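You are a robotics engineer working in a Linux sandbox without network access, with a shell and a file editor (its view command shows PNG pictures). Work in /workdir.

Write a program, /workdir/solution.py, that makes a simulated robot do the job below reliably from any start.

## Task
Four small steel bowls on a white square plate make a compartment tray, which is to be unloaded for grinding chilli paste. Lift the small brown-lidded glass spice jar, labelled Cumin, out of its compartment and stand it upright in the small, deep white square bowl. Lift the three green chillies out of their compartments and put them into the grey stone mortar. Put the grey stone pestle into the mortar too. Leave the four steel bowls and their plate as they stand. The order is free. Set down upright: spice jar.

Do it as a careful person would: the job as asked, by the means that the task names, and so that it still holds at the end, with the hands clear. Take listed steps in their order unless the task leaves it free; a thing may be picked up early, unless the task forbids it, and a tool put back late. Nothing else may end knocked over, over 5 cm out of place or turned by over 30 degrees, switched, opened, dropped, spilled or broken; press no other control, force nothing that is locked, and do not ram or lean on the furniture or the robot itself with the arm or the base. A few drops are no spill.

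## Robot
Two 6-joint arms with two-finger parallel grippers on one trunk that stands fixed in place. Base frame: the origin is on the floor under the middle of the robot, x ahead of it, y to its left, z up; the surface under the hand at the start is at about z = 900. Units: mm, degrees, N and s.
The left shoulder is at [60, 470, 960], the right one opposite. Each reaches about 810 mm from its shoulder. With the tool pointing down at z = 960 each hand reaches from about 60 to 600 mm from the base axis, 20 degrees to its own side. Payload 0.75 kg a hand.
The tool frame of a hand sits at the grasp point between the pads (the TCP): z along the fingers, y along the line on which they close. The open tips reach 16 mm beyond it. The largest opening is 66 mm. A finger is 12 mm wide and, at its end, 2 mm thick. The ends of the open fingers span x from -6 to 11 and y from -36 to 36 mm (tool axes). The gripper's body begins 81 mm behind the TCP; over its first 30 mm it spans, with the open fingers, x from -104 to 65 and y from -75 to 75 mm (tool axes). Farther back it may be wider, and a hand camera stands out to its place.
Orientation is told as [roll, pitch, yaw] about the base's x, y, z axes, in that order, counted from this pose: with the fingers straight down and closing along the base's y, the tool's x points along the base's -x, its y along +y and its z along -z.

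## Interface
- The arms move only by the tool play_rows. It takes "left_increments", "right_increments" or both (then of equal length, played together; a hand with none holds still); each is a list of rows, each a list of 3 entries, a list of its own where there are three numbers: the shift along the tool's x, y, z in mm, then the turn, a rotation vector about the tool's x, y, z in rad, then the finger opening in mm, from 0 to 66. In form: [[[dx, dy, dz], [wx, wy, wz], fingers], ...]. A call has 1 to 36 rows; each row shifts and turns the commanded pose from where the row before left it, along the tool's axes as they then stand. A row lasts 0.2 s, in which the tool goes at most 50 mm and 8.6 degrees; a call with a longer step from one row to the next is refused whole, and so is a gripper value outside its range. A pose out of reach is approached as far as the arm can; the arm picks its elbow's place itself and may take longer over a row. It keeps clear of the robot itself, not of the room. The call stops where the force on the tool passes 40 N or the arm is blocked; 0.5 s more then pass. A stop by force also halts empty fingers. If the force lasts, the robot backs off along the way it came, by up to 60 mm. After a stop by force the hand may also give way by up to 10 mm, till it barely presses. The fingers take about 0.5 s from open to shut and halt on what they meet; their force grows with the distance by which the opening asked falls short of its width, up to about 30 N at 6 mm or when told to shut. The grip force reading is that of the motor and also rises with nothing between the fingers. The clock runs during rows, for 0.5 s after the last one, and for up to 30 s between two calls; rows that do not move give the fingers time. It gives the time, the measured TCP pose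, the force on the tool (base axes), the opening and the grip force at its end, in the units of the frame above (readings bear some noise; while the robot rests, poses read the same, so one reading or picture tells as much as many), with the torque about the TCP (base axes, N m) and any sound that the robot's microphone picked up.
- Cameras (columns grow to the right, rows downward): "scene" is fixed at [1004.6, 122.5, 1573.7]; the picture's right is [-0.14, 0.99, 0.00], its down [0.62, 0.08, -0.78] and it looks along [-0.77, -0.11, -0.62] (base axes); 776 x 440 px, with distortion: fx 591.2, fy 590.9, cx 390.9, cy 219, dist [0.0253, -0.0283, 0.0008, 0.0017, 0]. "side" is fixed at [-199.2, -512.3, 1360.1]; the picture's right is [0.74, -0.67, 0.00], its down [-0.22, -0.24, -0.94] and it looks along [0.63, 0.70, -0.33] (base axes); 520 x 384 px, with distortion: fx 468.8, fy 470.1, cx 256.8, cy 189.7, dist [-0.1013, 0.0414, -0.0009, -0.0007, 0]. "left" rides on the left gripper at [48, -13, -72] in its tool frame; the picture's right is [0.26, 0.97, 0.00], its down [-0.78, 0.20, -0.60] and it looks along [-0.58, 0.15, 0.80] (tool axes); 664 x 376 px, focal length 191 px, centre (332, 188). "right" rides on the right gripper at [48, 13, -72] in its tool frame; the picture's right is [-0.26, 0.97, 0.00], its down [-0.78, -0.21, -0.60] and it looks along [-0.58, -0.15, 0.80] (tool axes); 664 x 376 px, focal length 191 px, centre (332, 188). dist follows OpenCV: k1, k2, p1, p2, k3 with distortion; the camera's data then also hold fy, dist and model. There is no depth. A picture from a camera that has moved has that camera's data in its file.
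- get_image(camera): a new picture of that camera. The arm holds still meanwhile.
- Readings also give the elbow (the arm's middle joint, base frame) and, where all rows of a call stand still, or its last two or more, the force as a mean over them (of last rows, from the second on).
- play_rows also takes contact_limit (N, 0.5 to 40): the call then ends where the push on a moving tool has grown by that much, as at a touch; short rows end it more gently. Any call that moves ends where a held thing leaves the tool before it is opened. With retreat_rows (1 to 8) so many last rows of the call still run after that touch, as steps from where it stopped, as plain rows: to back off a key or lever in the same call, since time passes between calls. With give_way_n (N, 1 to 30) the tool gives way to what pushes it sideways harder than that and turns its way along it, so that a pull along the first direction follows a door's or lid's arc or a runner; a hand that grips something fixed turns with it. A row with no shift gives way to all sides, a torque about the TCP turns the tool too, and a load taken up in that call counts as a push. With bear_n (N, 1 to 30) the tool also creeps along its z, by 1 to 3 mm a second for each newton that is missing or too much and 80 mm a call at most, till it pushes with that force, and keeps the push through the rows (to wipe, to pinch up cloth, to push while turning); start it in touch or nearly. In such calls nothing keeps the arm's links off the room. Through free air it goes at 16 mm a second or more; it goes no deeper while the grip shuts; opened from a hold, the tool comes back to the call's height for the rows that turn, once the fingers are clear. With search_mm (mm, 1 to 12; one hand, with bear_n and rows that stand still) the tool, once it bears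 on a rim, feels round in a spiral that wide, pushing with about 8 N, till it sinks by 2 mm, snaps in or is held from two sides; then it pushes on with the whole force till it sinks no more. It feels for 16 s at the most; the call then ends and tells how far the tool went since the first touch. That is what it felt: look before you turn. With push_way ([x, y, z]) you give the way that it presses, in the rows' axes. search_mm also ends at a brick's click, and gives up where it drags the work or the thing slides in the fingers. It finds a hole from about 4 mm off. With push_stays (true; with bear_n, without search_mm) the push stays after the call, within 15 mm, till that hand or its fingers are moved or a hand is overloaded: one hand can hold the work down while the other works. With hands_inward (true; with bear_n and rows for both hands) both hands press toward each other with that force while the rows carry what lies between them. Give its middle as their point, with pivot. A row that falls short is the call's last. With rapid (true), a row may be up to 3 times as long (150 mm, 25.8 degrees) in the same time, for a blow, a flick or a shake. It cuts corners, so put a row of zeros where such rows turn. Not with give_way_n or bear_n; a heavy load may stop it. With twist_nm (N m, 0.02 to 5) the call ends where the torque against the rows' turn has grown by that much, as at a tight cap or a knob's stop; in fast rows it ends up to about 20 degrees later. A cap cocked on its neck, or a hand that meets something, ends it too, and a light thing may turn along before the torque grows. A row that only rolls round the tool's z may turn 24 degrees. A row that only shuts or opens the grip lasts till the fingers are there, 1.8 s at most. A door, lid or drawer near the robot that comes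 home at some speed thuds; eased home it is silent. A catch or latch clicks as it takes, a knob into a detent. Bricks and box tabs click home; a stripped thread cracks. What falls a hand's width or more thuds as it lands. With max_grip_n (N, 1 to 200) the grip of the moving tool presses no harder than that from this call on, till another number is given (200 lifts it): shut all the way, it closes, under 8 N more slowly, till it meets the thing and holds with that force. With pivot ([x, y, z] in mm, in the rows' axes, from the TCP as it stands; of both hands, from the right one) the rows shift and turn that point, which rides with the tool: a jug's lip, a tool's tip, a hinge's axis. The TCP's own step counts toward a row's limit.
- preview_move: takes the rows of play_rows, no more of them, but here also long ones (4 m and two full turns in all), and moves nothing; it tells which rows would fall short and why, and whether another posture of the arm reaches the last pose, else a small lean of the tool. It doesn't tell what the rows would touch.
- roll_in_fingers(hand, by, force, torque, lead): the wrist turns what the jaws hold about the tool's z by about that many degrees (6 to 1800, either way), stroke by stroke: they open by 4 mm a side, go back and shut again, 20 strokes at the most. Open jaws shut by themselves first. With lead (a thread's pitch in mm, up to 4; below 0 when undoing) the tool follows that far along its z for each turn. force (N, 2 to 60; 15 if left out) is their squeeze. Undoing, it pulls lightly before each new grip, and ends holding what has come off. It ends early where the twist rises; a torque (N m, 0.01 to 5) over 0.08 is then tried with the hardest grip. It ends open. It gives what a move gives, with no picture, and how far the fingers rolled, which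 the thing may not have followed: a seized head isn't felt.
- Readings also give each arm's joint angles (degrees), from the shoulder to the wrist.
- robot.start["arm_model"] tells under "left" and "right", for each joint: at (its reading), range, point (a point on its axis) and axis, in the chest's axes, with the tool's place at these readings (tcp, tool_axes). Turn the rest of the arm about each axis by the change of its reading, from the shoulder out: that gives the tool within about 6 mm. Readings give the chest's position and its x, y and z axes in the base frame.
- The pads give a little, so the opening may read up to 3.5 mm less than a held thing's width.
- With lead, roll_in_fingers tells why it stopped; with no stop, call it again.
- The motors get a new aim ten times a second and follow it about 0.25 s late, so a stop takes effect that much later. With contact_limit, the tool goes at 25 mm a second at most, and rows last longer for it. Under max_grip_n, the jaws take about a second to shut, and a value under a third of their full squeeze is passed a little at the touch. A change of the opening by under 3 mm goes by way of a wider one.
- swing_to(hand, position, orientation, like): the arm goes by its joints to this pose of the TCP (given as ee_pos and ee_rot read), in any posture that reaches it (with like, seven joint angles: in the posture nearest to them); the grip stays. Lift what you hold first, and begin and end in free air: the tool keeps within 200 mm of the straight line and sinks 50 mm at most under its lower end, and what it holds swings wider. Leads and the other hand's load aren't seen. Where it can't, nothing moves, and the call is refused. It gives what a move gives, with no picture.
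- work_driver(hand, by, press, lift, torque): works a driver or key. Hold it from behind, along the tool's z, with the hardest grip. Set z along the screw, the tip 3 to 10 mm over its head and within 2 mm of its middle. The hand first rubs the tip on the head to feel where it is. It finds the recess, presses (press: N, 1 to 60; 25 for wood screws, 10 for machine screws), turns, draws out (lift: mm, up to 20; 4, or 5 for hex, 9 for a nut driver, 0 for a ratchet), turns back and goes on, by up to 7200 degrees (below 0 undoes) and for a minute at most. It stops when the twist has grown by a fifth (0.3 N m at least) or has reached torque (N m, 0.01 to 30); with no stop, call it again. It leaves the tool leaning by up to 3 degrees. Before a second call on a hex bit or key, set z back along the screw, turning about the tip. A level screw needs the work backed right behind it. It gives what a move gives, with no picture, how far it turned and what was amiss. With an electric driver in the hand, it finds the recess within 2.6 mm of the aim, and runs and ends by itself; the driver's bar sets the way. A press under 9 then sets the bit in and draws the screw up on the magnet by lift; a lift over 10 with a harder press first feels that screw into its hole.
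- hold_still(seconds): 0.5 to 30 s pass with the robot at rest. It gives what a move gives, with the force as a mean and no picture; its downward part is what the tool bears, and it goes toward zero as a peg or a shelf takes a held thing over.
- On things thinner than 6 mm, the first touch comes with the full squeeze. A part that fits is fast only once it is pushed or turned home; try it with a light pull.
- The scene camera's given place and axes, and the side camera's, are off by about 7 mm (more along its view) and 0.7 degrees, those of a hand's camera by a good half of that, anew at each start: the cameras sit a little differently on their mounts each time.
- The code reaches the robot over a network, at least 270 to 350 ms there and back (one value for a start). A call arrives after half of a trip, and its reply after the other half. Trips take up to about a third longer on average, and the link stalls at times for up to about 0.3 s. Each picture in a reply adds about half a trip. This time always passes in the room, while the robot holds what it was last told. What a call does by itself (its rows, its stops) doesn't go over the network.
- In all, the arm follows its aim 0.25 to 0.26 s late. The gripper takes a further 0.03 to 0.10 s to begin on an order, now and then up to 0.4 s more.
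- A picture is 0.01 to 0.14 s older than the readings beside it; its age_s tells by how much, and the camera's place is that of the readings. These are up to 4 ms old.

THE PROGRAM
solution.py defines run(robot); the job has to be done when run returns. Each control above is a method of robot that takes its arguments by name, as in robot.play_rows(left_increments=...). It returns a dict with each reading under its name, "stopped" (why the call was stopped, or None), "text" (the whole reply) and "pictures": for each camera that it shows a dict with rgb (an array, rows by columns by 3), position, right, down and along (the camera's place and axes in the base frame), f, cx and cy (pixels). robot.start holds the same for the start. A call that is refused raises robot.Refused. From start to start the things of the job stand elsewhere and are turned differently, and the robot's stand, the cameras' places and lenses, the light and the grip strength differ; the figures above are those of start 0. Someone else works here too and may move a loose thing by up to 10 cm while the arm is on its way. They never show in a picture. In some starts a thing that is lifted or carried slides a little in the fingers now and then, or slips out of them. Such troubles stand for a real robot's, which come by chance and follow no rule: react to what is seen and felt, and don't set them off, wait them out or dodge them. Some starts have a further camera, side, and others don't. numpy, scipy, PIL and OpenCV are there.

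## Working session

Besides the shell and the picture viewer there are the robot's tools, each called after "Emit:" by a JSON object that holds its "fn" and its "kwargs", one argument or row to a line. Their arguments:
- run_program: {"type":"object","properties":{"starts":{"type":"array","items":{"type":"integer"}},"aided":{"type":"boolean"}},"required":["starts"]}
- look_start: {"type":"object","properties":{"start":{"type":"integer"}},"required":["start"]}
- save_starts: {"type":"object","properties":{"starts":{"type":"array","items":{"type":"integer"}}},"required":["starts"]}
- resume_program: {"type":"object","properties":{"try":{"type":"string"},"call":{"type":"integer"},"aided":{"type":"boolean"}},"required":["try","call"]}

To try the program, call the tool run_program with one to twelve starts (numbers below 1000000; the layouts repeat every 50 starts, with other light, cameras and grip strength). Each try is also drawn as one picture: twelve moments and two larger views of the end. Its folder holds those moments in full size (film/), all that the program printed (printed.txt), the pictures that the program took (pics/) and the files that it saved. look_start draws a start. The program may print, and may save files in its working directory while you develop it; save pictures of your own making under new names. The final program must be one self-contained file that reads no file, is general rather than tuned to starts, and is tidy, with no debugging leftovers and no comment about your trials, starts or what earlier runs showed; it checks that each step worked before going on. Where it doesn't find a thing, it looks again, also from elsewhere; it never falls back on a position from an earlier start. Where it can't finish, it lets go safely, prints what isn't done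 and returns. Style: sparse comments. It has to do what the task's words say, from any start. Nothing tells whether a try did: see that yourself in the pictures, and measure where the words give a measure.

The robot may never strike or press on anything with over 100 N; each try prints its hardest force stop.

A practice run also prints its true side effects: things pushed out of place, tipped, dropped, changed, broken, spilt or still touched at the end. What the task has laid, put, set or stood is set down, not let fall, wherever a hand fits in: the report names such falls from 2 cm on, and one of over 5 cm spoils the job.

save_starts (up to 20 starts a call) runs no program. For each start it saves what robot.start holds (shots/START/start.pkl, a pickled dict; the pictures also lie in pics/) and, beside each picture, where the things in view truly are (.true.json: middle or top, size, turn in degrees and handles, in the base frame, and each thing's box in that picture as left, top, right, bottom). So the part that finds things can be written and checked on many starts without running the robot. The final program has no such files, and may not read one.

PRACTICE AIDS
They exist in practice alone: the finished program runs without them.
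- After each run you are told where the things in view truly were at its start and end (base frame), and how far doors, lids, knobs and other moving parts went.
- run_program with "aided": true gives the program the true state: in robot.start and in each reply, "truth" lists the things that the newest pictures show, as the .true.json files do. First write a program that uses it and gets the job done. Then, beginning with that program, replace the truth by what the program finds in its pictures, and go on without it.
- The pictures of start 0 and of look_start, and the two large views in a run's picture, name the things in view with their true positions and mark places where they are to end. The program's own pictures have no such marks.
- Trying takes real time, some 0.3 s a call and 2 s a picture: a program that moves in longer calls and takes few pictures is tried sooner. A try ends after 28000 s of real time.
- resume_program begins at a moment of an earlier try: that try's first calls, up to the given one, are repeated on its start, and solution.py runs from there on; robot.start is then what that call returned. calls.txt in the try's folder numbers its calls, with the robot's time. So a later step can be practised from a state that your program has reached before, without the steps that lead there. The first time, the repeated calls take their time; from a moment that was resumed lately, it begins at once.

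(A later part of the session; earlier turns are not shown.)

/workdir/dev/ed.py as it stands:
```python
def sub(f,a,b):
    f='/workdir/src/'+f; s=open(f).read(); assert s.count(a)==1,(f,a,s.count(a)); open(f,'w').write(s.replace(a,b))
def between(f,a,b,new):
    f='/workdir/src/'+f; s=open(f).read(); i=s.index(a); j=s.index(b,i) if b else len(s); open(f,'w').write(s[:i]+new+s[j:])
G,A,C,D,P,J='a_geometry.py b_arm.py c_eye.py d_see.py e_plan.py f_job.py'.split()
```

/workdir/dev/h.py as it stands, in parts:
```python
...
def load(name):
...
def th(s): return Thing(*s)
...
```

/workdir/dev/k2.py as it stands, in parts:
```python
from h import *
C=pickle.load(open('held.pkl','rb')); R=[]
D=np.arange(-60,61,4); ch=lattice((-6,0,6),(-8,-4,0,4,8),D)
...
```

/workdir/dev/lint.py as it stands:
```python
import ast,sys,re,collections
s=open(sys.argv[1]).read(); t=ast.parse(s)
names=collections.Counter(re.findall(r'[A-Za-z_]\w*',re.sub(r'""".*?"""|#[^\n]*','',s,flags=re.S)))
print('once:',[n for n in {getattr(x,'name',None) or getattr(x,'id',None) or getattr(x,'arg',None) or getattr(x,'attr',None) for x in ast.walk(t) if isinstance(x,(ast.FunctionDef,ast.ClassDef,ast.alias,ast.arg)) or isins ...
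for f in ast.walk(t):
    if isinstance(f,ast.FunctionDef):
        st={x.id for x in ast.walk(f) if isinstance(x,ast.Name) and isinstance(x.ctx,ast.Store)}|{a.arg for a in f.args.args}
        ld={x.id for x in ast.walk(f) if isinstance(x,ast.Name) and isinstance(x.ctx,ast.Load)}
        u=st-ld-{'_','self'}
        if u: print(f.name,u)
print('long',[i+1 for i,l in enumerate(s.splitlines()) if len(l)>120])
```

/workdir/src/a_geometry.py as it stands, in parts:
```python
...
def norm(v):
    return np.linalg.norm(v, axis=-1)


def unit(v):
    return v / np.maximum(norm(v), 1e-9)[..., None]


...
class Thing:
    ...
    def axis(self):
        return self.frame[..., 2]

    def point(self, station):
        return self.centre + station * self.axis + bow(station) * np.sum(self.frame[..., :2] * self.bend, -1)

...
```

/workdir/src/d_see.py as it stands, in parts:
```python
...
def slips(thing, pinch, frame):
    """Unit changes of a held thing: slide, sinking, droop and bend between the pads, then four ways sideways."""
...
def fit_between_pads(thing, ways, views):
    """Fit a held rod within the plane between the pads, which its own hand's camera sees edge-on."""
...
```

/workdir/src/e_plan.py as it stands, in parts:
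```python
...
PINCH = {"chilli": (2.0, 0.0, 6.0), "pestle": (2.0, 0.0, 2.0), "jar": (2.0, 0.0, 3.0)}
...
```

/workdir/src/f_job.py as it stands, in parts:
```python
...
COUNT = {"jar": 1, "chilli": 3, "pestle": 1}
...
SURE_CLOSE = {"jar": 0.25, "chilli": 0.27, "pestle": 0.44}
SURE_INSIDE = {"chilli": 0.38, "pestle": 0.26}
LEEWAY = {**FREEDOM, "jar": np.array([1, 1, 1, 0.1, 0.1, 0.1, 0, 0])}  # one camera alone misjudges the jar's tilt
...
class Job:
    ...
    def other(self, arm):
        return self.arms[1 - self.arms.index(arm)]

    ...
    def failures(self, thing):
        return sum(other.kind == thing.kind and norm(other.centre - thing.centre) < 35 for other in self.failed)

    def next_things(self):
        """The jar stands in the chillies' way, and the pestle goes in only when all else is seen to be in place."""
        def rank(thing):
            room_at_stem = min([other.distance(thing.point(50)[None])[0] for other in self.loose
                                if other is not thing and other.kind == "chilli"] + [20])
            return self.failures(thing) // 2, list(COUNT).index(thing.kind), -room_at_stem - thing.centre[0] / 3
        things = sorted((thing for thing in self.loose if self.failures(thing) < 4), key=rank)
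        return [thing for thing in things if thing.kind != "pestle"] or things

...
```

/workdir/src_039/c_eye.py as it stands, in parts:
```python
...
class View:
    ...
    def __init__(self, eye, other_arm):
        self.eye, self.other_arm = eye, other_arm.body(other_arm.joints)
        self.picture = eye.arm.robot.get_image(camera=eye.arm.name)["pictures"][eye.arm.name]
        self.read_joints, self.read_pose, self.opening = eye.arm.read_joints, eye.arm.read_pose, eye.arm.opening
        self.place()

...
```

```bash
cd /workdir/dev && python3 - <<'E'
from ed import *
between(J,'            room_at_stem = ','        things = sorted(','''            room_at_stem = min([norm(other.centre - thing.point(50)) for other in self.loose
                                if other is not thing and other.kind == "chilli"] + [70])
            return self.failures(thing) // 2, list(COUNT).index(thing.kind), -room_at_stem - thing.centre[0] / 2.3
''')
E
export OMP_NUM_THREADS=1 OPENBLAS_NUM_THREADS=1; python3 p2.py 039_start271 038_start221 037_start171 & python3 - <<'E'
from h import *
C=pickle.load(open('held.pkl','rb')); R=[]
for n,t,s,v,p,f,u in C:
    t=th(t); ax=unit(np.subtract(u['centre'],u['handles'][0])); r=fit_between_pads(t,slips(t,p+f@PINCH['pestle'],f),[s,v])[0]
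    foot=u['centre']+56*ax; R.append([*((t.point(56)-foot)@f),*((r.point(56)-foot)@f),np.degrees(np.arccos(r.axis@ax))]); s.__dict__.pop('cues'); v.__dict__.pop('cues')
R=np.array(R); print(R.mean(0),R.std(0),np.sort(norm(R[:,:3]))[-8:],np.sort(norm(R[:,3:6]))[-8:],np.sort(R[:,6])[-8:])
E
wait
```

```text
[ 1.7 -0.5  1.7  1.4 -0.5  4.5  6.5] [7.5 3.7 9.2 5.5 3.7 8.3 3.6] [16.8 17.6 18.1 18.7 21.8 25.5 27.9 41.5] [16.8 17.  17.8 17.9 18.1 18.1 20.2 25. ] [ 9.  10.2 11.2 11.3 13.  17.  18.8 19.6]
271 757 |2R c118 s-20 gap2.6 r-29 sl75 foot20 |3R c223 s5 gap0.2 r-1 Tsl83 foot13 8s
221 759 |3R c58 s-20 gap7.3 r-24 sl71 foot14 |2R c73 s-20 gap4.7 r-29 sl70 foot14 |1R c45 s-20 gap8.2 r-13 sl80 foot10 11s
171 757 |3R c56 s-20 gap7.2 r-20 sl67 foot9 |2R c66 s-20 gap5.2 r-31 sl73 foot20 |1R c45 s-20 gap8.6 r-10 sl82 foot10 11s
```

Emit:
{"fn": "run_program", "kwargs": {
  "starts": [271,306,416,423,450,459],
  "aided": true
}}

```text
start 271: the program ran to its end; ended at 567 s after 226 calls; force stops 0; side effects: none; picture: runs/047_start271/film.png
truly, at the start (base frame, mm): spice jar middle [503.0, -123.0, 957.0], turned -90.0 degrees; square bowl middle [431.0, 48.0, 929.0], turned 124.0 degrees; chilli middle [503.0, -217.0, 949.0], turned -90.0 degrees; mortar middle [609.0, 53.0, 945.0], turned 79.0 degrees; chilli middle [597.0, -123.0, 949.0], turned -90.0 degrees; chilli middle [597.0, -217.0, 949.0], turned -90.0 degrees; pestle middle [510.0, 249.0, 919.0], turned -28.0 degrees; lid middle [503.0, -123.0, 1001.0], turned -90.0 degrees; small steel bowl middle [503.0, -217.0, 921.0], turned -90.0 degrees; small steel bowl middle [503.0, -123.0, 921.0], turned -90.0 degrees; square plate middle [550.0, -170.0, 908.0], turned -90.0 degrees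; small steel bowl middle [597.0, -217.0, 921.0], turned -90.0 degrees; small steel bowl middle [597.0, -123.0, 921.0], turned -90.0 degrees
truly, at the end (base frame, mm): spice jar middle [428.0, 52.0, 953.0], turned -66.0 degrees; square bowl middle [431.0, 48.0, 929.0], turned 124.0 degrees; chilli middle [585.0, 22.0, 980.0], turned 91.0 degrees; mortar middle [609.0, 53.0, 945.0], turned 79.0 degrees; chilli middle [611.0, 82.0, 970.0], turned -164.0 degrees; chilli middle [612.0, 68.0, 960.0], turned -150.0 degrees; pestle middle [641.0, 39.0, 994.0], turned -174.0 degrees; small steel bowl middle [503.0, -217.0, 921.0], turned -90.0 degrees; peeled garlic clove middle [660.0, -478.0, 908.0]; garlic bowl middle [670.0, -480.0, 912.0], turned -90.0 degrees; peeled garlic clove middle [680.0, -481.0, 908.0]; small steel bowl middle [597.0, -217.0, 921.0], turned -90.0 degrees; mixer plug middle [710.0, -723.0, 1110.0], turned -180.0 degrees; square plate middle [550.0, -170.0, 908.0], turned -90.0 degrees; small steel bowl middle [503.0, -123.0, 921.0], turned -90.0 degrees
truly, parts that move: socket switch turns from -8 (shut) to 8 (open) degrees: 8 at the start, 8 to 8 on the way, 8 at the end; top left counter unit drawer slides from 0 (shut) to 475 (open) mm: 0 at the start, 0 to 0 on the way, 0 at the end

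start 306: the program ran to its end; ended at 559 s after 223 calls; force stops 0; side effects: none; picture: runs/047_start306/film.png
truly, at the start (base frame, mm): spice jar middle [403.0, -123.0, 957.0], turned -90.0 degrees; square bowl middle [324.0, 28.0, 929.0], turned 179.0 degrees; chilli middle [403.0, -217.0, 949.0], turned -90.0 degrees; mortar middle [496.0, 78.0, 945.0], turned 34.0 degrees; chilli middle [497.0, -123.0, 949.0], turned -90.0 degrees; chilli middle [497.0, -217.0, 949.0], turned -90.0 degrees; pestle middle [388.0, 295.0, 919.0], turned -176.0 degrees; lid middle [403.0, -123.0, 1001.0], turned -90.0 degrees; small steel bowl middle [403.0, -123.0, 921.0], turned -90.0 degrees; small steel bowl middle [403.0, -217.0, 921.0], turned -90.0 degrees; square plate middle [450.0, -170.0, 908.0], turned -90.0 degrees; small steel bowl middle [497.0, -123.0, 921.0], turned -90.0 degrees; small steel bowl middle [497.0, -217.0, 921.0], turned -90.0 degrees; measuring jug middle [650.0, 585.0, 972.0], turned -110.0 degrees; chilli paste bowl middle [585.0, 247.0, 918.0], turned -90.0 degrees
truly, at the end (base frame, mm): spice jar middle [325.0, 26.0, 953.0], turned -73.0 degrees; square bowl middle [324.0, 28.0, 929.0], turned 179.0 degrees; chilli middle [504.0, 63.0, 966.0], turned -180.0 degrees; mortar middle [496.0, 78.0, 945.0], turned 34.0 degrees; chilli middle [503.0, 82.0, 960.0], turned 55.0 degrees; chilli middle [529.0, 94.0, 975.0], turned -110.0 degrees; pestle middle [472.0, 110.0, 996.0], turned -72.0 degrees; socket switch middle [532.0, -730.0, 1109.0], turned to 8.0 degrees (shut -8.0, open 8.0); peeled garlic clove middle [560.0, -478.0, 908.0]; garlic bowl middle [570.0, -480.0, 912.0], turned -90.0 degrees;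 peeled garlic clove middle [580.0, -481.0, 908.0]; mixer plug middle [610.0, -723.0, 1110.0], turned -180.0 degrees; small steel bowl middle [403.0, -217.0, 921.0], turned -90.0 degrees; measuring jug middle [650.0, 585.0, 972.0], turned -110.0 degrees; small steel bowl middle [497.0, -217.0, 921.0], turned -90.0 degrees; chilli paste bowl middle [585.0, 247.0, 918.0], turned -90.0 degrees
truly, parts that move: socket switch turns from -8 (shut) to 8 (open) degrees: 8 at the start, 8 to 8 on the way, 8 at the end; top right counter unit drawer slides from 0 (shut) to 475 (open) mm: 0 at the start, 0 to 0 on the way, 0 at the end; top left counter unit drawer slides from 0 (shut) to 475 (open) mm: 0 at the start, 0 to 0 on the way, 0 at the end

start 416: the program ran to its end; ended at 678 s after 282 calls; force stops 0; side effects: chilli was let fall 3 cm into its place; picture: runs/047_start416/film.png
truly, at the start (base frame, mm): spice jar middle [453.0, -73.0, 957.0], turned -90.0 degrees; square bowl middle [376.0, 117.0, 929.0], turned 82.0 degrees; chilli middle [453.0, -167.0, 949.0], turned -90.0 degrees; mortar middle [553.0, 117.0, 945.0], turned 111.0 degrees; chilli middle [547.0, -73.0, 949.0], turned -90.0 degrees; chilli middle [547.0, -167.0, 949.0], turned -90.0 degrees; pestle middle [463.0, 314.0, 919.0], turned -141.0 degrees; lid middle [453.0, -73.0, 1001.0], turned -90.0 degrees; small steel bowl middle [453.0, -167.0, 921.0], turned -90.0 degrees; small steel bowl middle [453.0, -73.0, 921.0], turned -90.0 degrees; square plate middle [500.0, -120.0, 908.0], turned -90.0 degrees; small steel bowl middle [547.0, -167.0, 921.0], turned -90.0 degrees; small steel bowl middle [547.0, -73.0, 921.0], turned -90.0 degrees
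truly, at the end (base frame, mm): spice jar middle [379.0, 112.0, 953.0], turned -87.0 degrees; square bowl middle [376.0, 117.0, 929.0], turned 82.0 degrees; chilli middle [538.0, 85.0, 972.0], turned 128.0 degrees; mortar middle [553.0, 117.0, 945.0], turned 111.0 degrees; chilli middle [550.0, 145.0, 968.0], turned -138.0 degrees; chilli middle [568.0, 83.0, 976.0], turned -133.0 degrees; pestle middle [584.0, 111.0, 991.0], turned 176.0 degrees; mixer plug middle [660.0, -673.0, 1110.0], turned 180.0 degrees; peeled garlic clove middle [610.0, -429.0, 908.0]; garlic bowl middle [620.0, -430.0, 912.0], turned -90.0 degrees; peeled garlic clove middle [630.0, -431.0, 908.0]; lid middle [379.0, 112.0, 997.0], turned -87.0 degrees; small steel bowl middle [453.0, -167.0, 921.0], turned -90.0 degrees; chilli paste bowl middle [635.0, 297.0, 918.0], turned -90.0 degrees; measuring jug middle [700.0, 635.0, 972.0], turned -110.0 degrees; small steel bowl middle [547.0, -167.0, 921.0], turned -90.0 degrees
truly, parts that move: socket switch turns from -8 (shut) to 8 (open) degrees: 8 at the start, 8 to 8 on the way, 8 at the end; top right counter unit drawer slides from 0 (shut) to 475 (open) mm: 0 at the start, 0 to 0 on the way, 0 at the end; top left counter unit drawer slides from 0 (shut) to 475 (open) mm: 0 at the start, 0 to 0 on the way, 0 at the end
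the left arm stopped in row 10 (left hand): the held thing left the tool; the commanded pose is now the measured one

start 423: the program ran to its end; ended at 647 s after 270 calls; force stops 0; side effects: none; picture: runs/047_start423/film.png
truly, at the start (base frame, mm): spice jar middle [453.0, -173.0, 957.0], turned -90.0 degrees; square bowl middle [372.0, 22.0, 929.0], turned 111.0 degrees; chilli middle [453.0, -267.0, 949.0], turned -90.0 degrees; mortar middle [574.0, -2.0, 945.0], turned 4.0 degrees; chilli middle [547.0, -173.0, 949.0], turned -90.0 degrees; chilli middle [547.0, -267.0, 949.0], turned -90.0 degrees; pestle middle [464.0, 289.0, 919.0], turned 111.0 degrees; lid middle [453.0, -173.0, 1001.0], turned -90.0 degrees; small steel bowl middle [453.0, -173.0, 921.0], turned -90.0 degrees; small steel bowl middle [453.0, -267.0, 921.0], turned -90.0 degrees; square plate middle [500.0, -220.0, 908.0], turned -90.0 degrees; small steel bowl middle [547.0, -173.0, 921.0], turned -90.0 degrees; small steel bowl middle [547.0, -267.0, 921.0], turned -90.0 degrees
truly, at the end (base frame, mm): spice jar middle [374.0, 23.0, 953.0], turned -70.0 degrees; square bowl middle [372.0, 22.0, 929.0], turned 111.0 degrees; chilli middle [591.0, 32.0, 974.0], turned -138.0 degrees; mortar middle [574.0, -2.0, 945.0], turned 4.0 degrees; chilli middle [591.0, -14.0, 962.0], turned 20.0 degrees; chilli middle [606.0, 17.0, 977.0], turned -146.0 degrees; pestle middle [543.0, 15.0, 995.0], turned -44.0 degrees; small steel bowl middle [453.0, -267.0, 921.0], turned -90.0 degrees; peeled garlic clove middle [610.0, -528.0, 908.0]; small steel bowl middle [547.0, -267.0, 921.0], turned -90.0 degrees; garlic bowl middle [620.0, -530.0, 912.0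], turned -90.0 degrees; peeled garlic clove middle [630.0, -531.0, 908.0]; socket switch middle [582.0, -780.0, 1109.0], turned to 8.0 degrees (shut -8.0, open 8.0); square plate middle [500.0, -220.0, 908.0], turned -90.0 degrees; small steel bowl middle [453.0, -173.0, 921.0], turned -91.0 degrees; measuring jug middle [700.0, 535.0, 972.0], turned -110.0 degrees
truly, parts that move: top left counter unit drawer slides from 0 (shut) to 475 (open) mm: 0 at the start, 0 to 0 on the way, 0 at the end; socket switch turns from -8 (shut) to 8 (open) degrees: 8 at the start, 8 to 8 on the way, 8 at the end
the pestle has moved

start 450: the program ran to its end; ended at 585 s after 234 calls; force stops 0; side effects: none; picture: runs/047_start450/film.png
truly, at the start (base frame, mm): spice jar middle [403.0, -73.0, 957.0], turned -90.0 degrees; square bowl middle [326.0, 71.0, 929.0], turned 1.0 degrees; chilli middle [403.0, -167.0, 949.0], turned -90.0 degrees; mortar middle [521.0, 117.0, 945.0], turned -89.0 degrees; chilli middle [497.0, -73.0, 949.0], turned -90.0 degrees; chilli middle [497.0, -167.0, 949.0], turned -90.0 degrees; pestle middle [371.0, 267.0, 919.0], turned 107.0 degrees; lid middle [403.0, -73.0, 1001.0], turned -90.0 degrees; small steel bowl middle [403.0, -73.0, 921.0], turned -90.0 degrees; small steel bowl middle [403.0, -167.0, 921.0], turned -90.0 degrees; square plate middle [450.0, -120.0, 908.0], turned -90.0 degrees; small steel bowl middle [497.0, -73.0, 921.0], turned -90.0 degrees; small steel bowl middle [497.0, -167.0, 921.0], turned -90.0 degrees; chilli paste bowl middle [585.0, 297.0, 918.0], turned -90.0 degrees; measuring jug middle [650.0, 635.0, 972.0], turned -110.0 degrees; square plate middle [646.0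, 356.0, 908.0], turned -85.0 degrees
truly, at the end (base frame, mm): spice jar middle [323.0, 70.0, 953.0], turned -75.0 degrees; square bowl middle [326.0, 71.0, 929.0], turned 1.0 degrees; chilli middle [516.0, 84.0, 971.0], turned 143.0 degrees; mortar middle [521.0, 117.0, 945.0], turned -89.0 degrees; chilli middle [508.0, 148.0, 975.0], turned -140.0 degrees; chilli middle [551.0, 124.0, 965.0], turned -105.0 degrees; pestle middle [538.0, 93.0, 990.0], turned 129.0 degrees; socket switch middle [532.0, -680.0, 1109.0], turned to 8.0 degrees (shut -8.0, open 8.0); mixer plug middle [610.0, -673.0, 1110.0], turned 180.0 degrees; peeled garlic clove middle [560.0, -429.0, 908.0]; garlic bowl middle [570.0, -430.0, 912.0], turned -90.0 degrees; peeled garlic clove middle [580.0, -431.0, 908.0]; chilli paste bowl middle [585.0, 297.0, 918.0], turned -90.0 degrees; measuring jug middle [650.0, 635.0, 972.0], turned -110.0 degrees; small steel bowl middle [403.0, -167.0, 921.0], turned -90.0 degrees; square plate middle [646.0, 356.0, 908.0], turned -85.0 degrees
truly, parts that move: socket switch turns from -8 (shut) to 8 (open) degrees: 8 at the start, 8 to 8 on the way, 8 at the end; top right counter unit drawer slides from 0 (shut) to 475 (open) mm: 0 at the start, 0 to 0 on the way, 0 at the end; left counter cupboard door turns from 0 (shut) to 108 (open) degrees: 0 at the start, 0 to 0 on the way, 0 at the end

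start 459: the program ran to its end; ended at 537 s after 226 calls; force stops 0; side effects: none; picture: runs/047_start459/film.png
truly, at the start (base frame, mm): spice jar middle [453.0, -123.0, 957.0], turned -90.0 degrees; square bowl middle [373.0, 87.0, 929.0], turned 172.0 degrees; chilli middle [453.0, -217.0, 949.0], turned -90.0 degrees; mortar middle [564.0, 64.0, 945.0], turned -110.0 degrees; chilli middle [547.0, -123.0, 949.0], turned -90.0 degrees; chilli middle [547.0, -217.0, 949.0], turned -90.0 degrees; pestle middle [417.0, 245.0, 919.0], turned 90.0 degrees; lid middle [453.0, -123.0, 1001.0], turned -90.0 degrees; small steel bowl middle [453.0, -123.0, 921.0], turned -90.0 degrees; small steel bowl middle [453.0, -217.0, 921.0], turned -90.0 degrees; square plate middle [500.0, -170.0, 908.0], turned -90.0 degrees; small steel bowl middle [547.0, -123.0, 921.0], turned -90.0 degrees; small steel bowl middle [547.0, -217.0, 921.0], turned -90.0 degrees
truly, at the end (base frame, mm): spice jar middle [369.0, 88.0, 953.0], turned -70.0 degrees; square bowl middle [373.0, 87.0, 929.0], turned 172.0 degrees; chilli middle [603.0, 72.0, 974.0], turned -121.0 degrees; mortar middle [564.0, 64.0, 945.0], turned -110.0 degrees; chilli middle [554.0, 86.0, 967.0], turned -133.0 degrees; chilli middle [582.0, 86.0, 972.0], turned -144.0 degrees; pestle middle [537.0, 71.0, 983.0], turned -40.0 degrees; socket switch middle [582.0, -730.0, 1109.0], turned to 8.0 degrees (shut -8.0, open 8.0); peeled garlic clove middle [610.0, -479.0, 908.0]; garlic bowl middle [620.0, -480.0, 912.0], turned -90.0 degrees; small steel bowl middle [453.0, -217.0, 921.0], turned -90.0 degrees; peeled garlic clove middle [630.0, -481.0, 908.0]; mixer plug middle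 [660.0, -723.0, 1110.0], turned 180.0 degrees; small steel bowl middle [547.0, -217.0, 921.0], turned -90.0 degrees; measuring jug middle [700.0, 585.0, 972.0], turned -110.0 degrees; lid middle [369.0, 88.0, 997.0], turned -70.0 degrees
truly, parts that move: socket switch turns from -8 (shut) to 8 (open) degrees: 8 at the start, 8 to 8 on the way, 8 at the end; left counter cupboard door turns from 0 (shut) to 108 (open) degrees: 0 at the start, 0 to 0 on the way, 0 at the end
```

```bash
cd /workdir; dev/S 047; dev/R 047; grep -h "inside pestle" runs/047*/log.txt | cut -c1-90; cat src/*.py > /tmp/sol.py; python3 dev/lint.py /tmp/sol.py
```

```text
== 047_start271 5 picks, down: 6.2 9.8 4.7 3.9 9.1 
s[-3 4 953]903 c[-24 -31 980]920 c[2 29 970]915 c[3 15 960]912 p[32 -14 994]915 
== 047_start306 5 picks, down: 4.2 10.8 4.5 8.7 0.6 
s[1 -2 953]903 c[8 -15 966]918 c[7 4 960]915 c[33 16 975]921 p[-24 32 996]917 
== 047_start416 6 picks, down: 6.3 7.5 6.6 8.6 6.2 
 439 REPLY stopped in row 10 (left hand): the held thing left the tool; the commanded pose is now the measured
 439 SETBACK the left arm stopped in row 10 (left hand): the held thing left the tool; the commanded pose is n
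s[3 -5 953]903 c[-15 -32 972]917 c[-3 28 968]915 c[15 -34 976]915 p[31 -6 991]914 
== 047_start423 6 picks, down: 6.5 9.9 2.4 4.7 4. 
 407 SETBACK the pestle has moved
s[2 1 953]903 c[17 34 974]919 c[17 -12 962]915 c[32 19 977]918 p[-31 17 995]916 
== 047_start450 5 picks, down: 3.7 5. 7.4 8.8 24.3 8.8 
s[-3 -1 953]903 c[-5 -33 971]920 c[-13 31 975]919 c[30 7 965]913 p[17 -24 990]915 
== 047_start459 5 picks, down: 1.5 2.2 7.8 2.2 13.8 
s[-4 1 953]903 c[39 8 974]918 c[-10 22 967]913 c[18 22 972]918 p[-27 7 983]918 
047_start271: L 9[1 -5 0] z933;Rc[14 -2 -37];L 4[-2 -1 -11] z930;Rc[14 0 -21];L 3[5 -5 -7] z921;Rc[-5 -9 -3];L 9[3 3 0] z916;Rp[8 -3 -3];
047_start306: L 10[-5 -5 -2] z922;Rc[14 12 -7];L 4[0 1 2] z919;Rc[-10 0 -20];L 8[-1 -5 -3] z922;Rc[12 10 -13];L 0[-1 -3 -10] z922;Rp[-4 8 -5];
047_start416: L 7[-3 -0 1] z922;Rc[-6 -10 -2];L 6[-4 6 -3] z928;Rc[11 -6 -29];L 8[-0 1 -2] z924;Rc[-1 -21 -6];Rp[0 0 0];L 6[0 -1 -4] z923;Rp[34 11 -10];
047_start423: L 9[-1 -4 -3] z922;Rc[17 11 -9];L 2[7 2 0] z920;Rc[-7 -6 -14];L 4[3 -3 -6] z921;Rc[12 13 -9];L 3[4 -5 -3] z917;Rp[-4 3 -2];
047_start450: L 4[-2 -10 2] z926;Rc[17 19 -19];L 7[-3 -4 0] z926;Rc[11 6 -22];L 8[-3 -11 -4] z923;Rc[-6 -18 -3];L 24[-8 3 -9] z943;L 8[-13 2 -6] z927;Rp[24 -9 -16];
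047_start459: L 2[-0 -3 -8] z921;Rc[17 12 -11];L 7[-3 -1 -14] z929;Rc[15 4 -18];L 2[1 -4 -10] z922;Rc[20 16 -13];L 13[-3 3 -12] z933;Rp[-11 10 -28];
 558   inside pestle | 0.33 pestle(633,36,982) az-175 el-55 err[-8,-3,-12] y-174 t65 z915-
 550   inside pestle | 0.27 pestle(473,107,1001) az-63 el-69 err[1,-3,5] y-72 t108 z917-10
 670   inside pestle | 0.34 pestle(590,109,996) az173 el-52 err[6,-2,5] y176 t64 z914-1069
 638   inside pestle | 0.32 pestle(547,23,992) az-11 el-63 err[4,8,-3] y-44 t77 z916-1074
 576   inside pestle | 0.44 pestle(536,83,989) az126 el-51 err[-2,-10,-1] y129 t55 z915-10
 529   inside pestle | 0.29 pestle(541,72,980) az-38 el-45 err[4,1,-3] y-40 t138 z918-1047
once: ['numpy', '__getitem__']
long []
```

```bash
cd /workdir && sed -i 's/SURE_INSIDE = {"chilli": 0.38, "pestle": 0.26}/SURE_INSIDE = {"chilli": 0.38, "pestle": 0.24}/' src/f_job.py && cat src/*.py > solution.py && python3 dev/lint.py solution.py && python3 -c "import runpy; runpy.run_path('solution.py'); print('ok')" && grep -n "#" solution.py | cut -c1-170
```

```text
once: ['numpy', '__getitem__']
long []
ok
26:# ---------------------------------------------------------------- geometry
116:    "bunch": Shape([(0, 80), (55, 80), (74, 100), (72, 125), (58, 146), (0, 146)]),  # chillies in the mortar
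176:# ---------------------------------------------------------------- arms
180:JOINT_LOW = np.array([-110, -60, 45, -60, -30, -168])  # with a straighter elbow, friction reads as a collision
358:        if not self.play_rows(rows + [[[0, 0, 0], [0, 0, 0], self.grip]]):  # rows may fail at a straight wrist
374:# ---------------------------------------------------------------- hand cameras
376:# Corners of a finger in the tool frame, y counted outward from its pad; the first five span its straight edges.
575:# ---------------------------------------------------------------- finding things
585:# Points on each silhouette, by cue: a ring's height and radius, a ball rolled along it, and the
586:# direction round the line of sight in which the silhouette is met (90 is along the thing's axis).
600:# The cue that marks a thing, its blob's radius, the blob's station and the heights at which it may lie.
642:    if poses.kind == "pestle":  # it is told by its grain before a light ground, by its lightness before a dark one
824:# ---------------------------------------------------------------- planning
826:CLUTTER = COUNTER + 40  # low dishes may stand anywhere, so only fingers go beneath this height
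828:# Where along its length a thing may be held, and at what cost.
933:    position += 6 * frame[:, :, 1] * frame[:, 2:, 1]  # keeps a rolled hand's lower finger up
958:    for other, height in product(contents, (0, 20, 40) if kind == "pestle" else [0]):  # met on the way down
996:        for other in (other for other in obstacles if other.kind == "chilli"):  # the pads might catch that one too
1000:        if thing.kind != "jar":  # the heavier end droops once the rod is lifted
1046:# ---------------------------------------------------------------- the job
1053:LEEWAY = {**FREEDOM, "jar": np.array([1, 1, 1, 0.1, 0.1, 0.1, 0, 0])}  # one camera alone misjudges the jar's tilt
1054:GIVE = {"jar": (15, 1.5, 1.4, 0, 2, 0.2, 0.3, 0), "chilli": (4, 1.5, 4, 2, 2, 2, 3, 2),  # likely sizes of the slips
1059:# Viewpoints of the left hand (point, distance, tilt, roll); the right hand mirrors them.
1092:    # moving and looking
1157:    # taking stock
1220:            if kind == "chilli":  # they hide each other, so one that was put in need not be seen
1258:    # picking
1304:        self.missed.append(thing.point(station))  # until the grasp has proved good
1353:    # placing
1401:                spare = np.clip(self.foot_level(arm, q) - COUNTER - 15, 0, 13)  # the hand may settle on the rim
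1444:        arm.move(arm.joints, free=False)  # takes the strain off, so that the hand does not jump as it opens
1451:    # the whole
```

Emit:
{"fn": "run_program", "kwargs": {
  "starts": [25,26,27,28,29,30]
}}

```text
start 25: the program ran to its end; ended at 809 s after 320 calls; force stops 0; side effects: none; picture: runs/048_start25/film.png
truly, at the start (base frame, mm): spice jar middle [453.0, -123.0, 957.0], turned -90.0 degrees; square bowl middle [363.0, 59.0, 929.0], turned -88.0 degrees; chilli middle [453.0, -217.0, 949.0], turned -90.0 degrees; mortar middle [544.0, 61.0, 945.0], turned -2.0 degrees; chilli middle [547.0, -123.0, 949.0], turned -90.0 degrees; chilli middle [547.0, -217.0, 949.0], turned -90.0 degrees; pestle middle [412.0, 220.0, 919.0], turned -25.0 degrees; lid middle [453.0, -123.0, 1001.0], turned -90.0 degrees; small steel bowl middle [453.0, -123.0, 921.0], turned -90.0 degrees; small steel bowl middle [453.0, -217.0, 921.0], turned -90.0 degrees; square plate middle [500.0, -170.0, 908.0], turned -90.0 degrees; small steel bowl middle [547.0, -123.0, 921.0], turned -90.0 degrees; small steel bowl middle [547.0, -217.0, 921.0], turned -90.0 degrees
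truly, at the end (base frame, mm): spice jar middle [364.0, 61.0, 953.0], turned -71.0 degrees; square bowl middle [363.0, 59.0, 929.0], turned -88.0 degrees; chilli middle [568.0, 50.0, 965.0], turned -147.0 degrees; mortar middle [544.0, 61.0, 945.0], turned -2.0 degrees; chilli middle [559.0, 92.0, 976.0], turned 7.0 degrees; chilli middle [573.0, 73.0, 974.0], turned -137.0 degrees; pestle middle [533.0, 69.0, 999.0], turned 19.0 degrees; socket switch middle [582.0, -730.0, 1109.0], turned to 8.0 degrees (shut -8.0, open 8.0); peeled garlic clove middle [610.0, -478.0, 908.0]; small steel bowl middle [453.0, -217.0, 921.0], turned -90.0 degrees; garlic bowl middle [620.0, -480.0, 912.0], turned -90.0 degrees; peeled garlic clove middle [630.0, -481.0, 908.0]; mixer plug middle [660.0, -723.0, 1110.0], turned -180.0 degrees; small steel bowl middle [547.0, -217.0, 921.0], turned -90.0 degrees; measuring jug middle [700.0, 585.0, 972.0], turned -110.0 degrees; square plate middle [500.0, -170.0, 908.0], turned -90.0 degrees
truly, parts that move: socket switch turns from -8 (shut) to 8 (open) degrees: 8 at the start, 8 to 8 on the way, 8 at the end; top right counter unit drawer slides from 0 (shut) to 475 (open) mm: 0 at the start, 0 to 0 on the way, 0 at the end; top left counter unit drawer slides from 0 (shut) to 475 (open) mm: 0 at the start, 0 to 0 on the way, 0 at the end; left counter cupboard door turns from 0 (shut) to 108 (open) degrees: 0 at the start, 0 to 0 on the way, 0 at the end
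the right arm stopped in row 16 (right hand): the held thing left the tool; the commanded pose is now the measured one
no hand can take the chilli as it lies

start 26: the program ran to its end; ended at 532 s after 225 calls; force stops 0; side effects: none; picture: runs/048_start26/film.png
truly, at the start (base frame, mm): spice jar middle [403.0, -123.0, 957.0], turned -90.0 degrees; square bowl middle [322.0, 74.0, 929.0], turned -3.0 degrees; chilli middle [403.0, -217.0, 949.0], turned -90.0 degrees; mortar middle [503.0, 62.0, 945.0], turned -95.0 degrees; chilli middle [497.0, -123.0, 949.0], turned -90.0 degrees; chilli middle [497.0, -217.0, 949.0], turned -90.0 degrees; pestle middle [351.0, 251.0, 919.0], turned 35.0 degrees; lid middle [403.0, -123.0, 1001.0], turned -90.0 degrees; small steel bowl middle [403.0, -123.0, 921.0], turned -90.0 degrees; small steel bowl middle [403.0, -217.0, 921.0], turned -90.0 degrees; square plate middle [450.0, -170.0, 908.0], turned -90.0 degrees; small steel bowl middle [497.0, -123.0, 921.0], turned -90.0 degrees; small steel bowl middle [497.0, -217.0, 921.0], turned -90.0 degrees; measuring jug middle [650.0, 585.0, 972.0], turned -110.0 degrees; chilli paste bowl middle [585.0, 247.0, 918.0], turned -90.0 degrees
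truly, at the end (base frame, mm): spice jar middle [322.0, 74.0, 953.0], turned -87.0 degrees; square bowl middle [322.0, 74.0, 929.0], turned -3.0 degrees; chilli middle [537.0, 69.0, 973.0], turned -119.0 degrees; mortar middle [503.0, 62.0, 945.0], turned -95.0 degrees; chilli middle [508.0, 89.0, 971.0], turned -154.0 degrees; chilli middle [528.0, 87.0, 976.0], turned -138.0 degrees; pestle middle [498.0, 27.0, 996.0], turned 83.0 degrees; peeled garlic clove middle [560.0, -478.0, 908.0]; garlic bowl middle [570.0, -480.0, 912.0], turned -90.0 degrees; peeled garlic clove middle [580.0, -481.0, 908.0]; small steel bowl middle [403.0, -217.0, 921.0], turned -90.0 degrees; measuring jug middle [650.0, 585.0, 972.0], turned -110.0 degrees; small steel bowl middle [497.0, -217.0, 921.0], turned -90.0 degrees; chilli paste bowl middle [585.0, 247.0, 918.0], turned -90.0 degrees; square plate middle [450.0, -170.0, 908.0], turned -90.0 degrees; steel tumbler middle [694.0, -337.0, 953.0], turned -90.0 degrees
truly, parts that move: socket switch turns from -8 (shut) to 8 (open) degrees: 8 at the start, 8 to 8 on the way, 8 at the end; top right counter unit drawer slides from 0 (shut) to 475 (open) mm: 0 at the start, 0 to 0 on the way, 0 at the end; left counter cupboard door turns from 0 (shut) to 108 (open) degrees: 0 at the start, 0 to 0 on the way, 0 at the end

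start 27: the program ran to its end; ended at 687 s after 282 calls; force stops 0; side effects: pestle was dropped, not set down; pestle was let fall 13 cm into its place; picture: runs/048_start27/film.png
truly, at the start (base frame, mm): spice jar middle [453.0, -173.0, 957.0], turned -90.0 degrees; square bowl middle [389.0, 21.0, 929.0], turned 3.0 degrees; chilli middle [453.0, -267.0, 949.0], turned -90.0 degrees; mortar middle [558.0, -16.0, 945.0], turned 80.0 degrees; chilli middle [547.0, -173.0, 949.0], turned -90.0 degrees; chilli middle [547.0, -267.0, 949.0], turned -90.0 degrees; pestle middle [479.0, 272.0, 919.0], turned 143.0 degrees; lid middle [453.0, -173.0, 1001.0], turned -90.0 degrees; small steel bowl middle [453.0, -173.0, 921.0], turned -90.0 degrees; small steel bowl middle [453.0, -267.0, 921.0], turned -90.0 degrees; square plate middle [500.0, -220.0, 908.0], turned -90.0 degrees; small steel bowl middle [547.0, -173.0, 921.0], turned -90.0 degrees; small steel bowl middle [547.0, -267.0, 921.0], turned -90.0 degrees
truly, at the end (base frame, mm): spice jar middle [388.0, 24.0, 953.0], turned -71.0 degrees; square bowl middle [389.0, 21.0, 929.0], turned 3.0 degrees; chilli middle [577.0, -23.0, 961.0], turned -144.0 degrees; mortar middle [557.0, -15.0, 945.0], turned 82.0 degrees; chilli middle [567.0, 15.0, 973.0], turned 23.0 degrees; chilli middle [585.0, -2.0, 972.0], turned 44.0 degrees; pestle middle [578.0, -14.0, 982.0], turned -178.0 degrees; small steel bowl middle [453.0, -267.0, 921.0], turned -90.0 degrees; peeled garlic clove middle [610.0, -528.0, 908.0]; garlic bowl middle [620.0, -530.0, 912.0], turned -90.0 degrees; small steel bowl middle [547.0, -267.0, 921.0], turned -91.0 degrees; peeled garlic clove middle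 [630.0, -531.0, 908.0]; socket switch middle [582.0, -780.0, 1109.0], turned to 8.0 degrees (shut -8.0, open 8.0); square plate middle [500.0, -220.0, 908.0], turned -90.0 degrees; small steel bowl middle [453.0, -173.0, 921.0], turned -90.0 degrees; measuring jug middle [700.0, 535.0, 972.0], turned -110.0 degrees
truly, parts that move: top left counter unit drawer slides from 0 (shut) to 475 (open) mm: 0 at the start, 0 to 0 on the way, 0 at the end; socket switch turns from -8 (shut) to 8 (open) degrees: 8 at the start, 8 to 8 on the way, 8 at the end; top right counter unit drawer slides from 0 (shut) to 475 (open) mm: 0 at the start, 0 to 0 on the way, 0 at the end
the left arm stopped in row 6 (left hand): the held thing left the tool; the commanded pose is now the measured one
the left arm stopped in row 23 (left hand): the held thing left the tool; the commanded pose is now the measured one

start 28: the program ran to its end; ended at 528 s after 222 calls; force stops 0; side effects: none; picture: runs/048_start28/film.png
truly, at the start (base frame, mm): spice jar middle [453.0, -173.0, 957.0], turned -90.0 degrees; square bowl middle [383.0, -1.0, 929.0], turned -2.0 degrees; chilli middle [453.0, -267.0, 949.0], turned -90.0 degrees; mortar middle [542.0, 38.0, 945.0], turned -175.0 degrees; chilli middle [547.0, -173.0, 949.0], turned -90.0 degrees; chilli middle [547.0, -267.0, 949.0], turned -90.0 degrees; pestle middle [483.0, 250.0, 919.0], turned -142.0 degrees; lid middle [453.0, -173.0, 1001.0], turned -90.0 degrees; small steel bowl middle [453.0, -173.0, 921.0], turned -90.0 degrees; small steel bowl middle [453.0, -267.0, 921.0], turned -90.0 degrees; square plate middle [500.0, -220.0, 908.0], turned -90.0 degrees; small steel bowl middle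 [547.0, -173.0, 921.0], turned -90.0 degrees; small steel bowl middle [547.0, -267.0, 921.0], turned -90.0 degrees
truly, at the end (base frame, mm): spice jar middle [384.0, -4.0, 953.0], turned -72.0 degrees; square bowl middle [383.0, -1.0, 929.0], turned -3.0 degrees; chilli middle [577.0, 39.0, 971.0], turned -120.0 degrees; mortar middle [542.0, 38.0, 945.0], turned -175.0 degrees; chilli middle [548.0, 68.0, 976.0], turned -141.0 degrees; chilli middle [563.0, 62.0, 977.0], turned 60.0 degrees; pestle middle [561.0, 22.0, 986.0], turned 172.0 degrees; small steel bowl middle [453.0, -267.0, 921.0], turned -90.0 degrees; peeled garlic clove middle [610.0, -528.0, 908.0]; small steel bowl middle [547.0, -267.0, 921.0], turned -91.0 degrees; garlic bowl middle [620.0, -530.0, 912.0], turned -90.0 degrees; peeled garlic clove middle [630.0, -531.0, 908.0]; socket switch middle [582.0, -780.0, 1109.0], turned to 8.0 degrees (shut -8.0, open 8.0); square plate middle [500.0, -220.0, 908.0], turned -90.0 degrees; small steel bowl middle [453.0, -174.0, 921.0], turned -92.0 degrees; measuring jug middle [700.0, 535.0, 972.0], turned -110.0 degrees
truly, parts that move: top left counter unit drawer slides from 0 (shut) to 475 (open) mm: 0 at the start, 0 to 0 on the way, 0 at the end; socket switch turns from -8 (shut) to 8 (open) degrees: 8 at the start, 8 to 8 on the way, 8 at the end; top right counter unit drawer slides from 0 (shut) to 475 (open) mm: 0 at the start, 0 to 0 on the way, 0 at the end; mixer speed dial turns from 0 (shut) to 105 (open) degrees: -0 at the start, -0 to -0 on the way, -0 at the end

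start 29: the program ran to its end; ended at 541 s after 225 calls; force stops 0; side effects: none; picture: runs/048_start29/film.png
truly, at the start (base frame, mm): spice jar middle [403.0, -123.0, 957.0], turned -90.0 degrees; square bowl middle [345.0, 50.0, 929.0], turned -90.0 degrees; chilli middle [403.0, -217.0, 949.0], turned -90.0 degrees; mortar middle [488.0, 67.0, 945.0], turned 91.0 degrees; chilli middle [497.0, -123.0, 949.0], turned -90.0 degrees; chilli middle [497.0, -217.0, 949.0], turned -90.0 degrees; pestle middle [359.0, 258.0, 919.0], turned -125.0 degrees; lid middle [403.0, -123.0, 1001.0], turned -90.0 degrees; small steel bowl middle [403.0, -217.0, 921.0], turned -90.0 degrees; small steel bowl middle [403.0, -123.0, 921.0], turned -90.0 degrees; square plate middle [450.0, -170.0, 908.0], turned -90.0 degrees; small steel bowl middle [497.0, -217.0, 921.0], turned -90.0 degrees; small steel bowl middle [497.0, -123.0, 921.0], turned -90.0 degrees; measuring jug middle [650.0, 585.0, 972.0], turned -110.0 degrees; chilli paste bowl middle [585.0, 247.0, 918.0], turned -90.0 degrees
truly, at the end (base frame, mm): spice jar middle [344.0, 50.0, 953.0], turned -73.0 degrees; square bowl middle [345.0, 50.0, 929.0], turned -90.0 degrees; chilli middle [497.0, 102.0, 973.0], turned -140.0 degrees; mortar middle [488.0, 67.0, 945.0], turned 91.0 degrees; chilli middle [510.0, 70.0, 967.0], turned -135.0 degrees; chilli middle [508.0, 94.0, 975.0], turned -129.0 degrees; pestle middle [465.0, 66.0, 999.0], turned -51.0 degrees; socket switch middle [532.0, -730.0, 1109.0], turned to 8.0 degrees (shut -8.0, open 8.0); peeled garlic clove middle [560.0, -478.0, 908.0]; garlic bowl middle [570.0, -480.0, 912.0], turned -90.0 degrees;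 peeled garlic clove middle [580.0, -481.0, 908.0]; mixer plug middle [610.0, -723.0, 1110.0], turned -180.0 degrees; small steel bowl middle [403.0, -217.0, 921.0], turned -90.0 degrees; measuring jug middle [650.0, 585.0, 972.0], turned -110.0 degrees; small steel bowl middle [497.0, -217.0, 921.0], turned -91.0 degrees; chilli paste bowl middle [585.0, 247.0, 918.0], turned -90.0 degrees
truly, parts that move: socket switch turns from -8 (shut) to 8 (open) degrees: 8 at the start, 8 to 8 on the way, 8 at the end; top left counter unit drawer slides from 0 (shut) to 475 (open) mm: 0 at the start, 0 to 0 on the way, 0 at the end

start 30: the program ran to its end; ended at 586 s after 236 calls; force stops 0; side effects: none; picture: runs/048_start30/film.png
truly, at the start (base frame, mm): spice jar middle [503.0, -123.0, 957.0], turned -90.0 degrees; square bowl middle [421.0, 81.0, 929.0], turned -9.0 degrees; chilli middle [503.0, -217.0, 949.0], turned -90.0 degrees; mortar middle [590.0, 50.0, 945.0], turned -90.0 degrees; chilli middle [597.0, -123.0, 949.0], turned -90.0 degrees; chilli middle [597.0, -217.0, 949.0], turned -90.0 degrees; pestle middle [527.0, 282.0, 919.0], turned -163.0 degrees; socket switch middle [632.0, -730.0, 1109.0], turned to 8.0 degrees (shut -8.0, open 8.0); door middle [-125.0, -780.0, 999.0], turned to 0.0 degrees (shut 0.0, open 100.0)
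truly, at the end (base frame, mm): spice jar middle [419.0, 84.0, 953.0], turned -72.0 degrees; square bowl middle [421.0, 81.0, 929.0], turned -9.0 degrees; chilli middle [573.0, 15.0, 980.0], turned 136.0 degrees; mortar middle [590.0, 50.0, 945.0], turned -90.0 degrees; chilli middle [592.0, 74.0, 964.0], turned 28.0 degrees; chilli middle [612.0, 42.0, 962.0], turned -141.0 degrees; pestle middle [586.0, 32.0, 1007.0], turned 119.0 degrees; socket switch middle [632.0, -730.0, 1109.0], turned to 8.0 degrees (shut -8.0, open 8.0); small steel bowl middle [503.0, -217.0, 921.0], turned -90.0 degrees; peeled garlic clove middle [660.0, -479.0, 908.0]; garlic bowl middle [670.0, -480.0, 912.0], turned -90.0 degrees; peeled garlic clove middle [680.0, -481.0, 908.0]; mixer plug middle [710.0, -723.0, 1110.0], turned 180.0 degrees; small steel bowl middle [597.0, -217.0, 921.0], turned -90.0 degrees; lid middle [419.0, 84.0, 997.0], turned -72.0 degrees; square plate middle [550.0, -170.0, 908.0], turned -90.0 degrees
truly, parts that move: socket switch turns from -8 (shut) to 8 (open) degrees: 8 at the start, 8 to 8 on the way, 8 at the end; door turns from 0 (shut) to 100 (open) degrees: 0 at the start, 0 to 0 on the way, 0 at the end; top left counter unit drawer slides from 0 (shut) to 475 (open) mm: 0 at the start, 0 to 0 on the way, 0 at the end
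```

View /workdir/runs/048_start27/film.png

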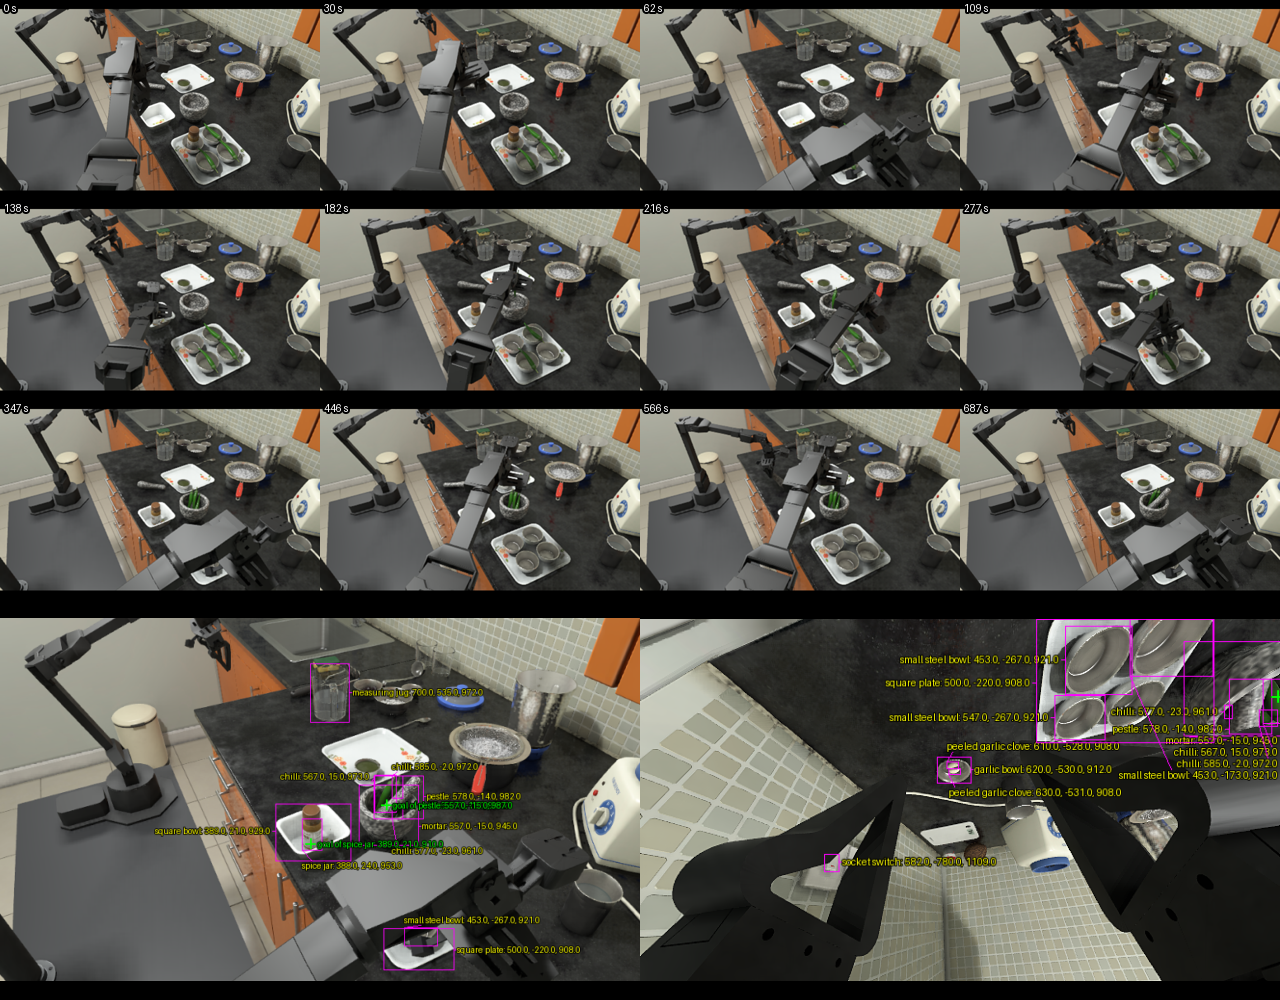

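```bash
cd /workdir/runs/048_start27 && sed -n '150,172p;212,244p' calls.txt | tr '\n' ';' | sed 's/ s / /g; s/play_rows/P/g; s/get_image/I/g'; echo; ls pics | grep png | tr '\n' ' ' | cut -c1-2200 | tail -c 1200
```

```text
150 353.5 I;151 356.2 P;152 356.5 I;153 360.2 P;154 360.6 I;155 364.3 P;156 364.7 I;157 376.6 P;158 376.9 I;159 379.4 P;160 379.8 I;161 385.3 P;162 390.2 P;163 390.5 I;164 392.4 P;165 392.8 I;166 398.1 P;167 405.5 P;168 409.1 P;169 409.4 I;170 414.3 P;171 414.7 I;172 418.4 P;212 505.9 P;213 506.2 I;214 508.7 P;215 509.1 I;216 514.6 P;217 519.5 P;218 519.9 I;219 521.8 P;220 522.2 I;221 527.4 P;222 535.3 P;223 539.0 P;224 539.4 I;225 546.9 P;226 547.2 I;227 555.0 P;228 555.4 I;229 558.4 P;230 558.8 I;231 561.2 P;232 563.0 P;233 565.7 P;234 566.1 I;235 574.8 P;236 577.1 P;237 577.5 I;238 578.1 I;239 584.3 P;240 585.4 swing_to;241 587.1 P;242 589.0 P;243 592.4 P;244 594.7 P;
ht.png 060_right.png 062_right.png 067_right.png 070_left.png 071_right.png 082_right.png 085_right.png 087_right.png 089_right.png 094_right.png 097_left.png 098_right.png 108_right.png 110_right.png 113_right.png 115_right.png 121_right.png 123_left.png 124_right.png 134_right.png 136_right.png 138_right.png 141_right.png 145_right.png 147_left.png 149_right.png 151_left.png 152_right.png 162_right.png 164_right.png 167_right.png 169_right.png 171_right.png 173_right.png 177_left.png 179_left.png 181_left.png 183_left.png 185_left.png 187_left.png 190_left.png 192_left.png 195_right.png 197_right.png 202_left.png 204_left.png 206_left.png 209_left.png 213_left.png 223_right.png 225_right.png 227_right.png 229_right.png 231_right.png 233_right.png 237_left.png 239_left.png 241_left.png 243_left.png 245_left.png 247_left.png 250_left.png 252_left.png 255_right.png 257_right.png 262_left.png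 264_left.png 266_left.png 268_left.png 273_left.png 276_right.png 277_left.png 287_right.png 289_right.png 291_right.png 293_right.png 295_right.png 297_right.png 300_left.png 303_left.png 305_left.png 307_left.png 309_left.png 311_left.png 313_left.png 315_left.png 319_right.png 321_right.png 
```

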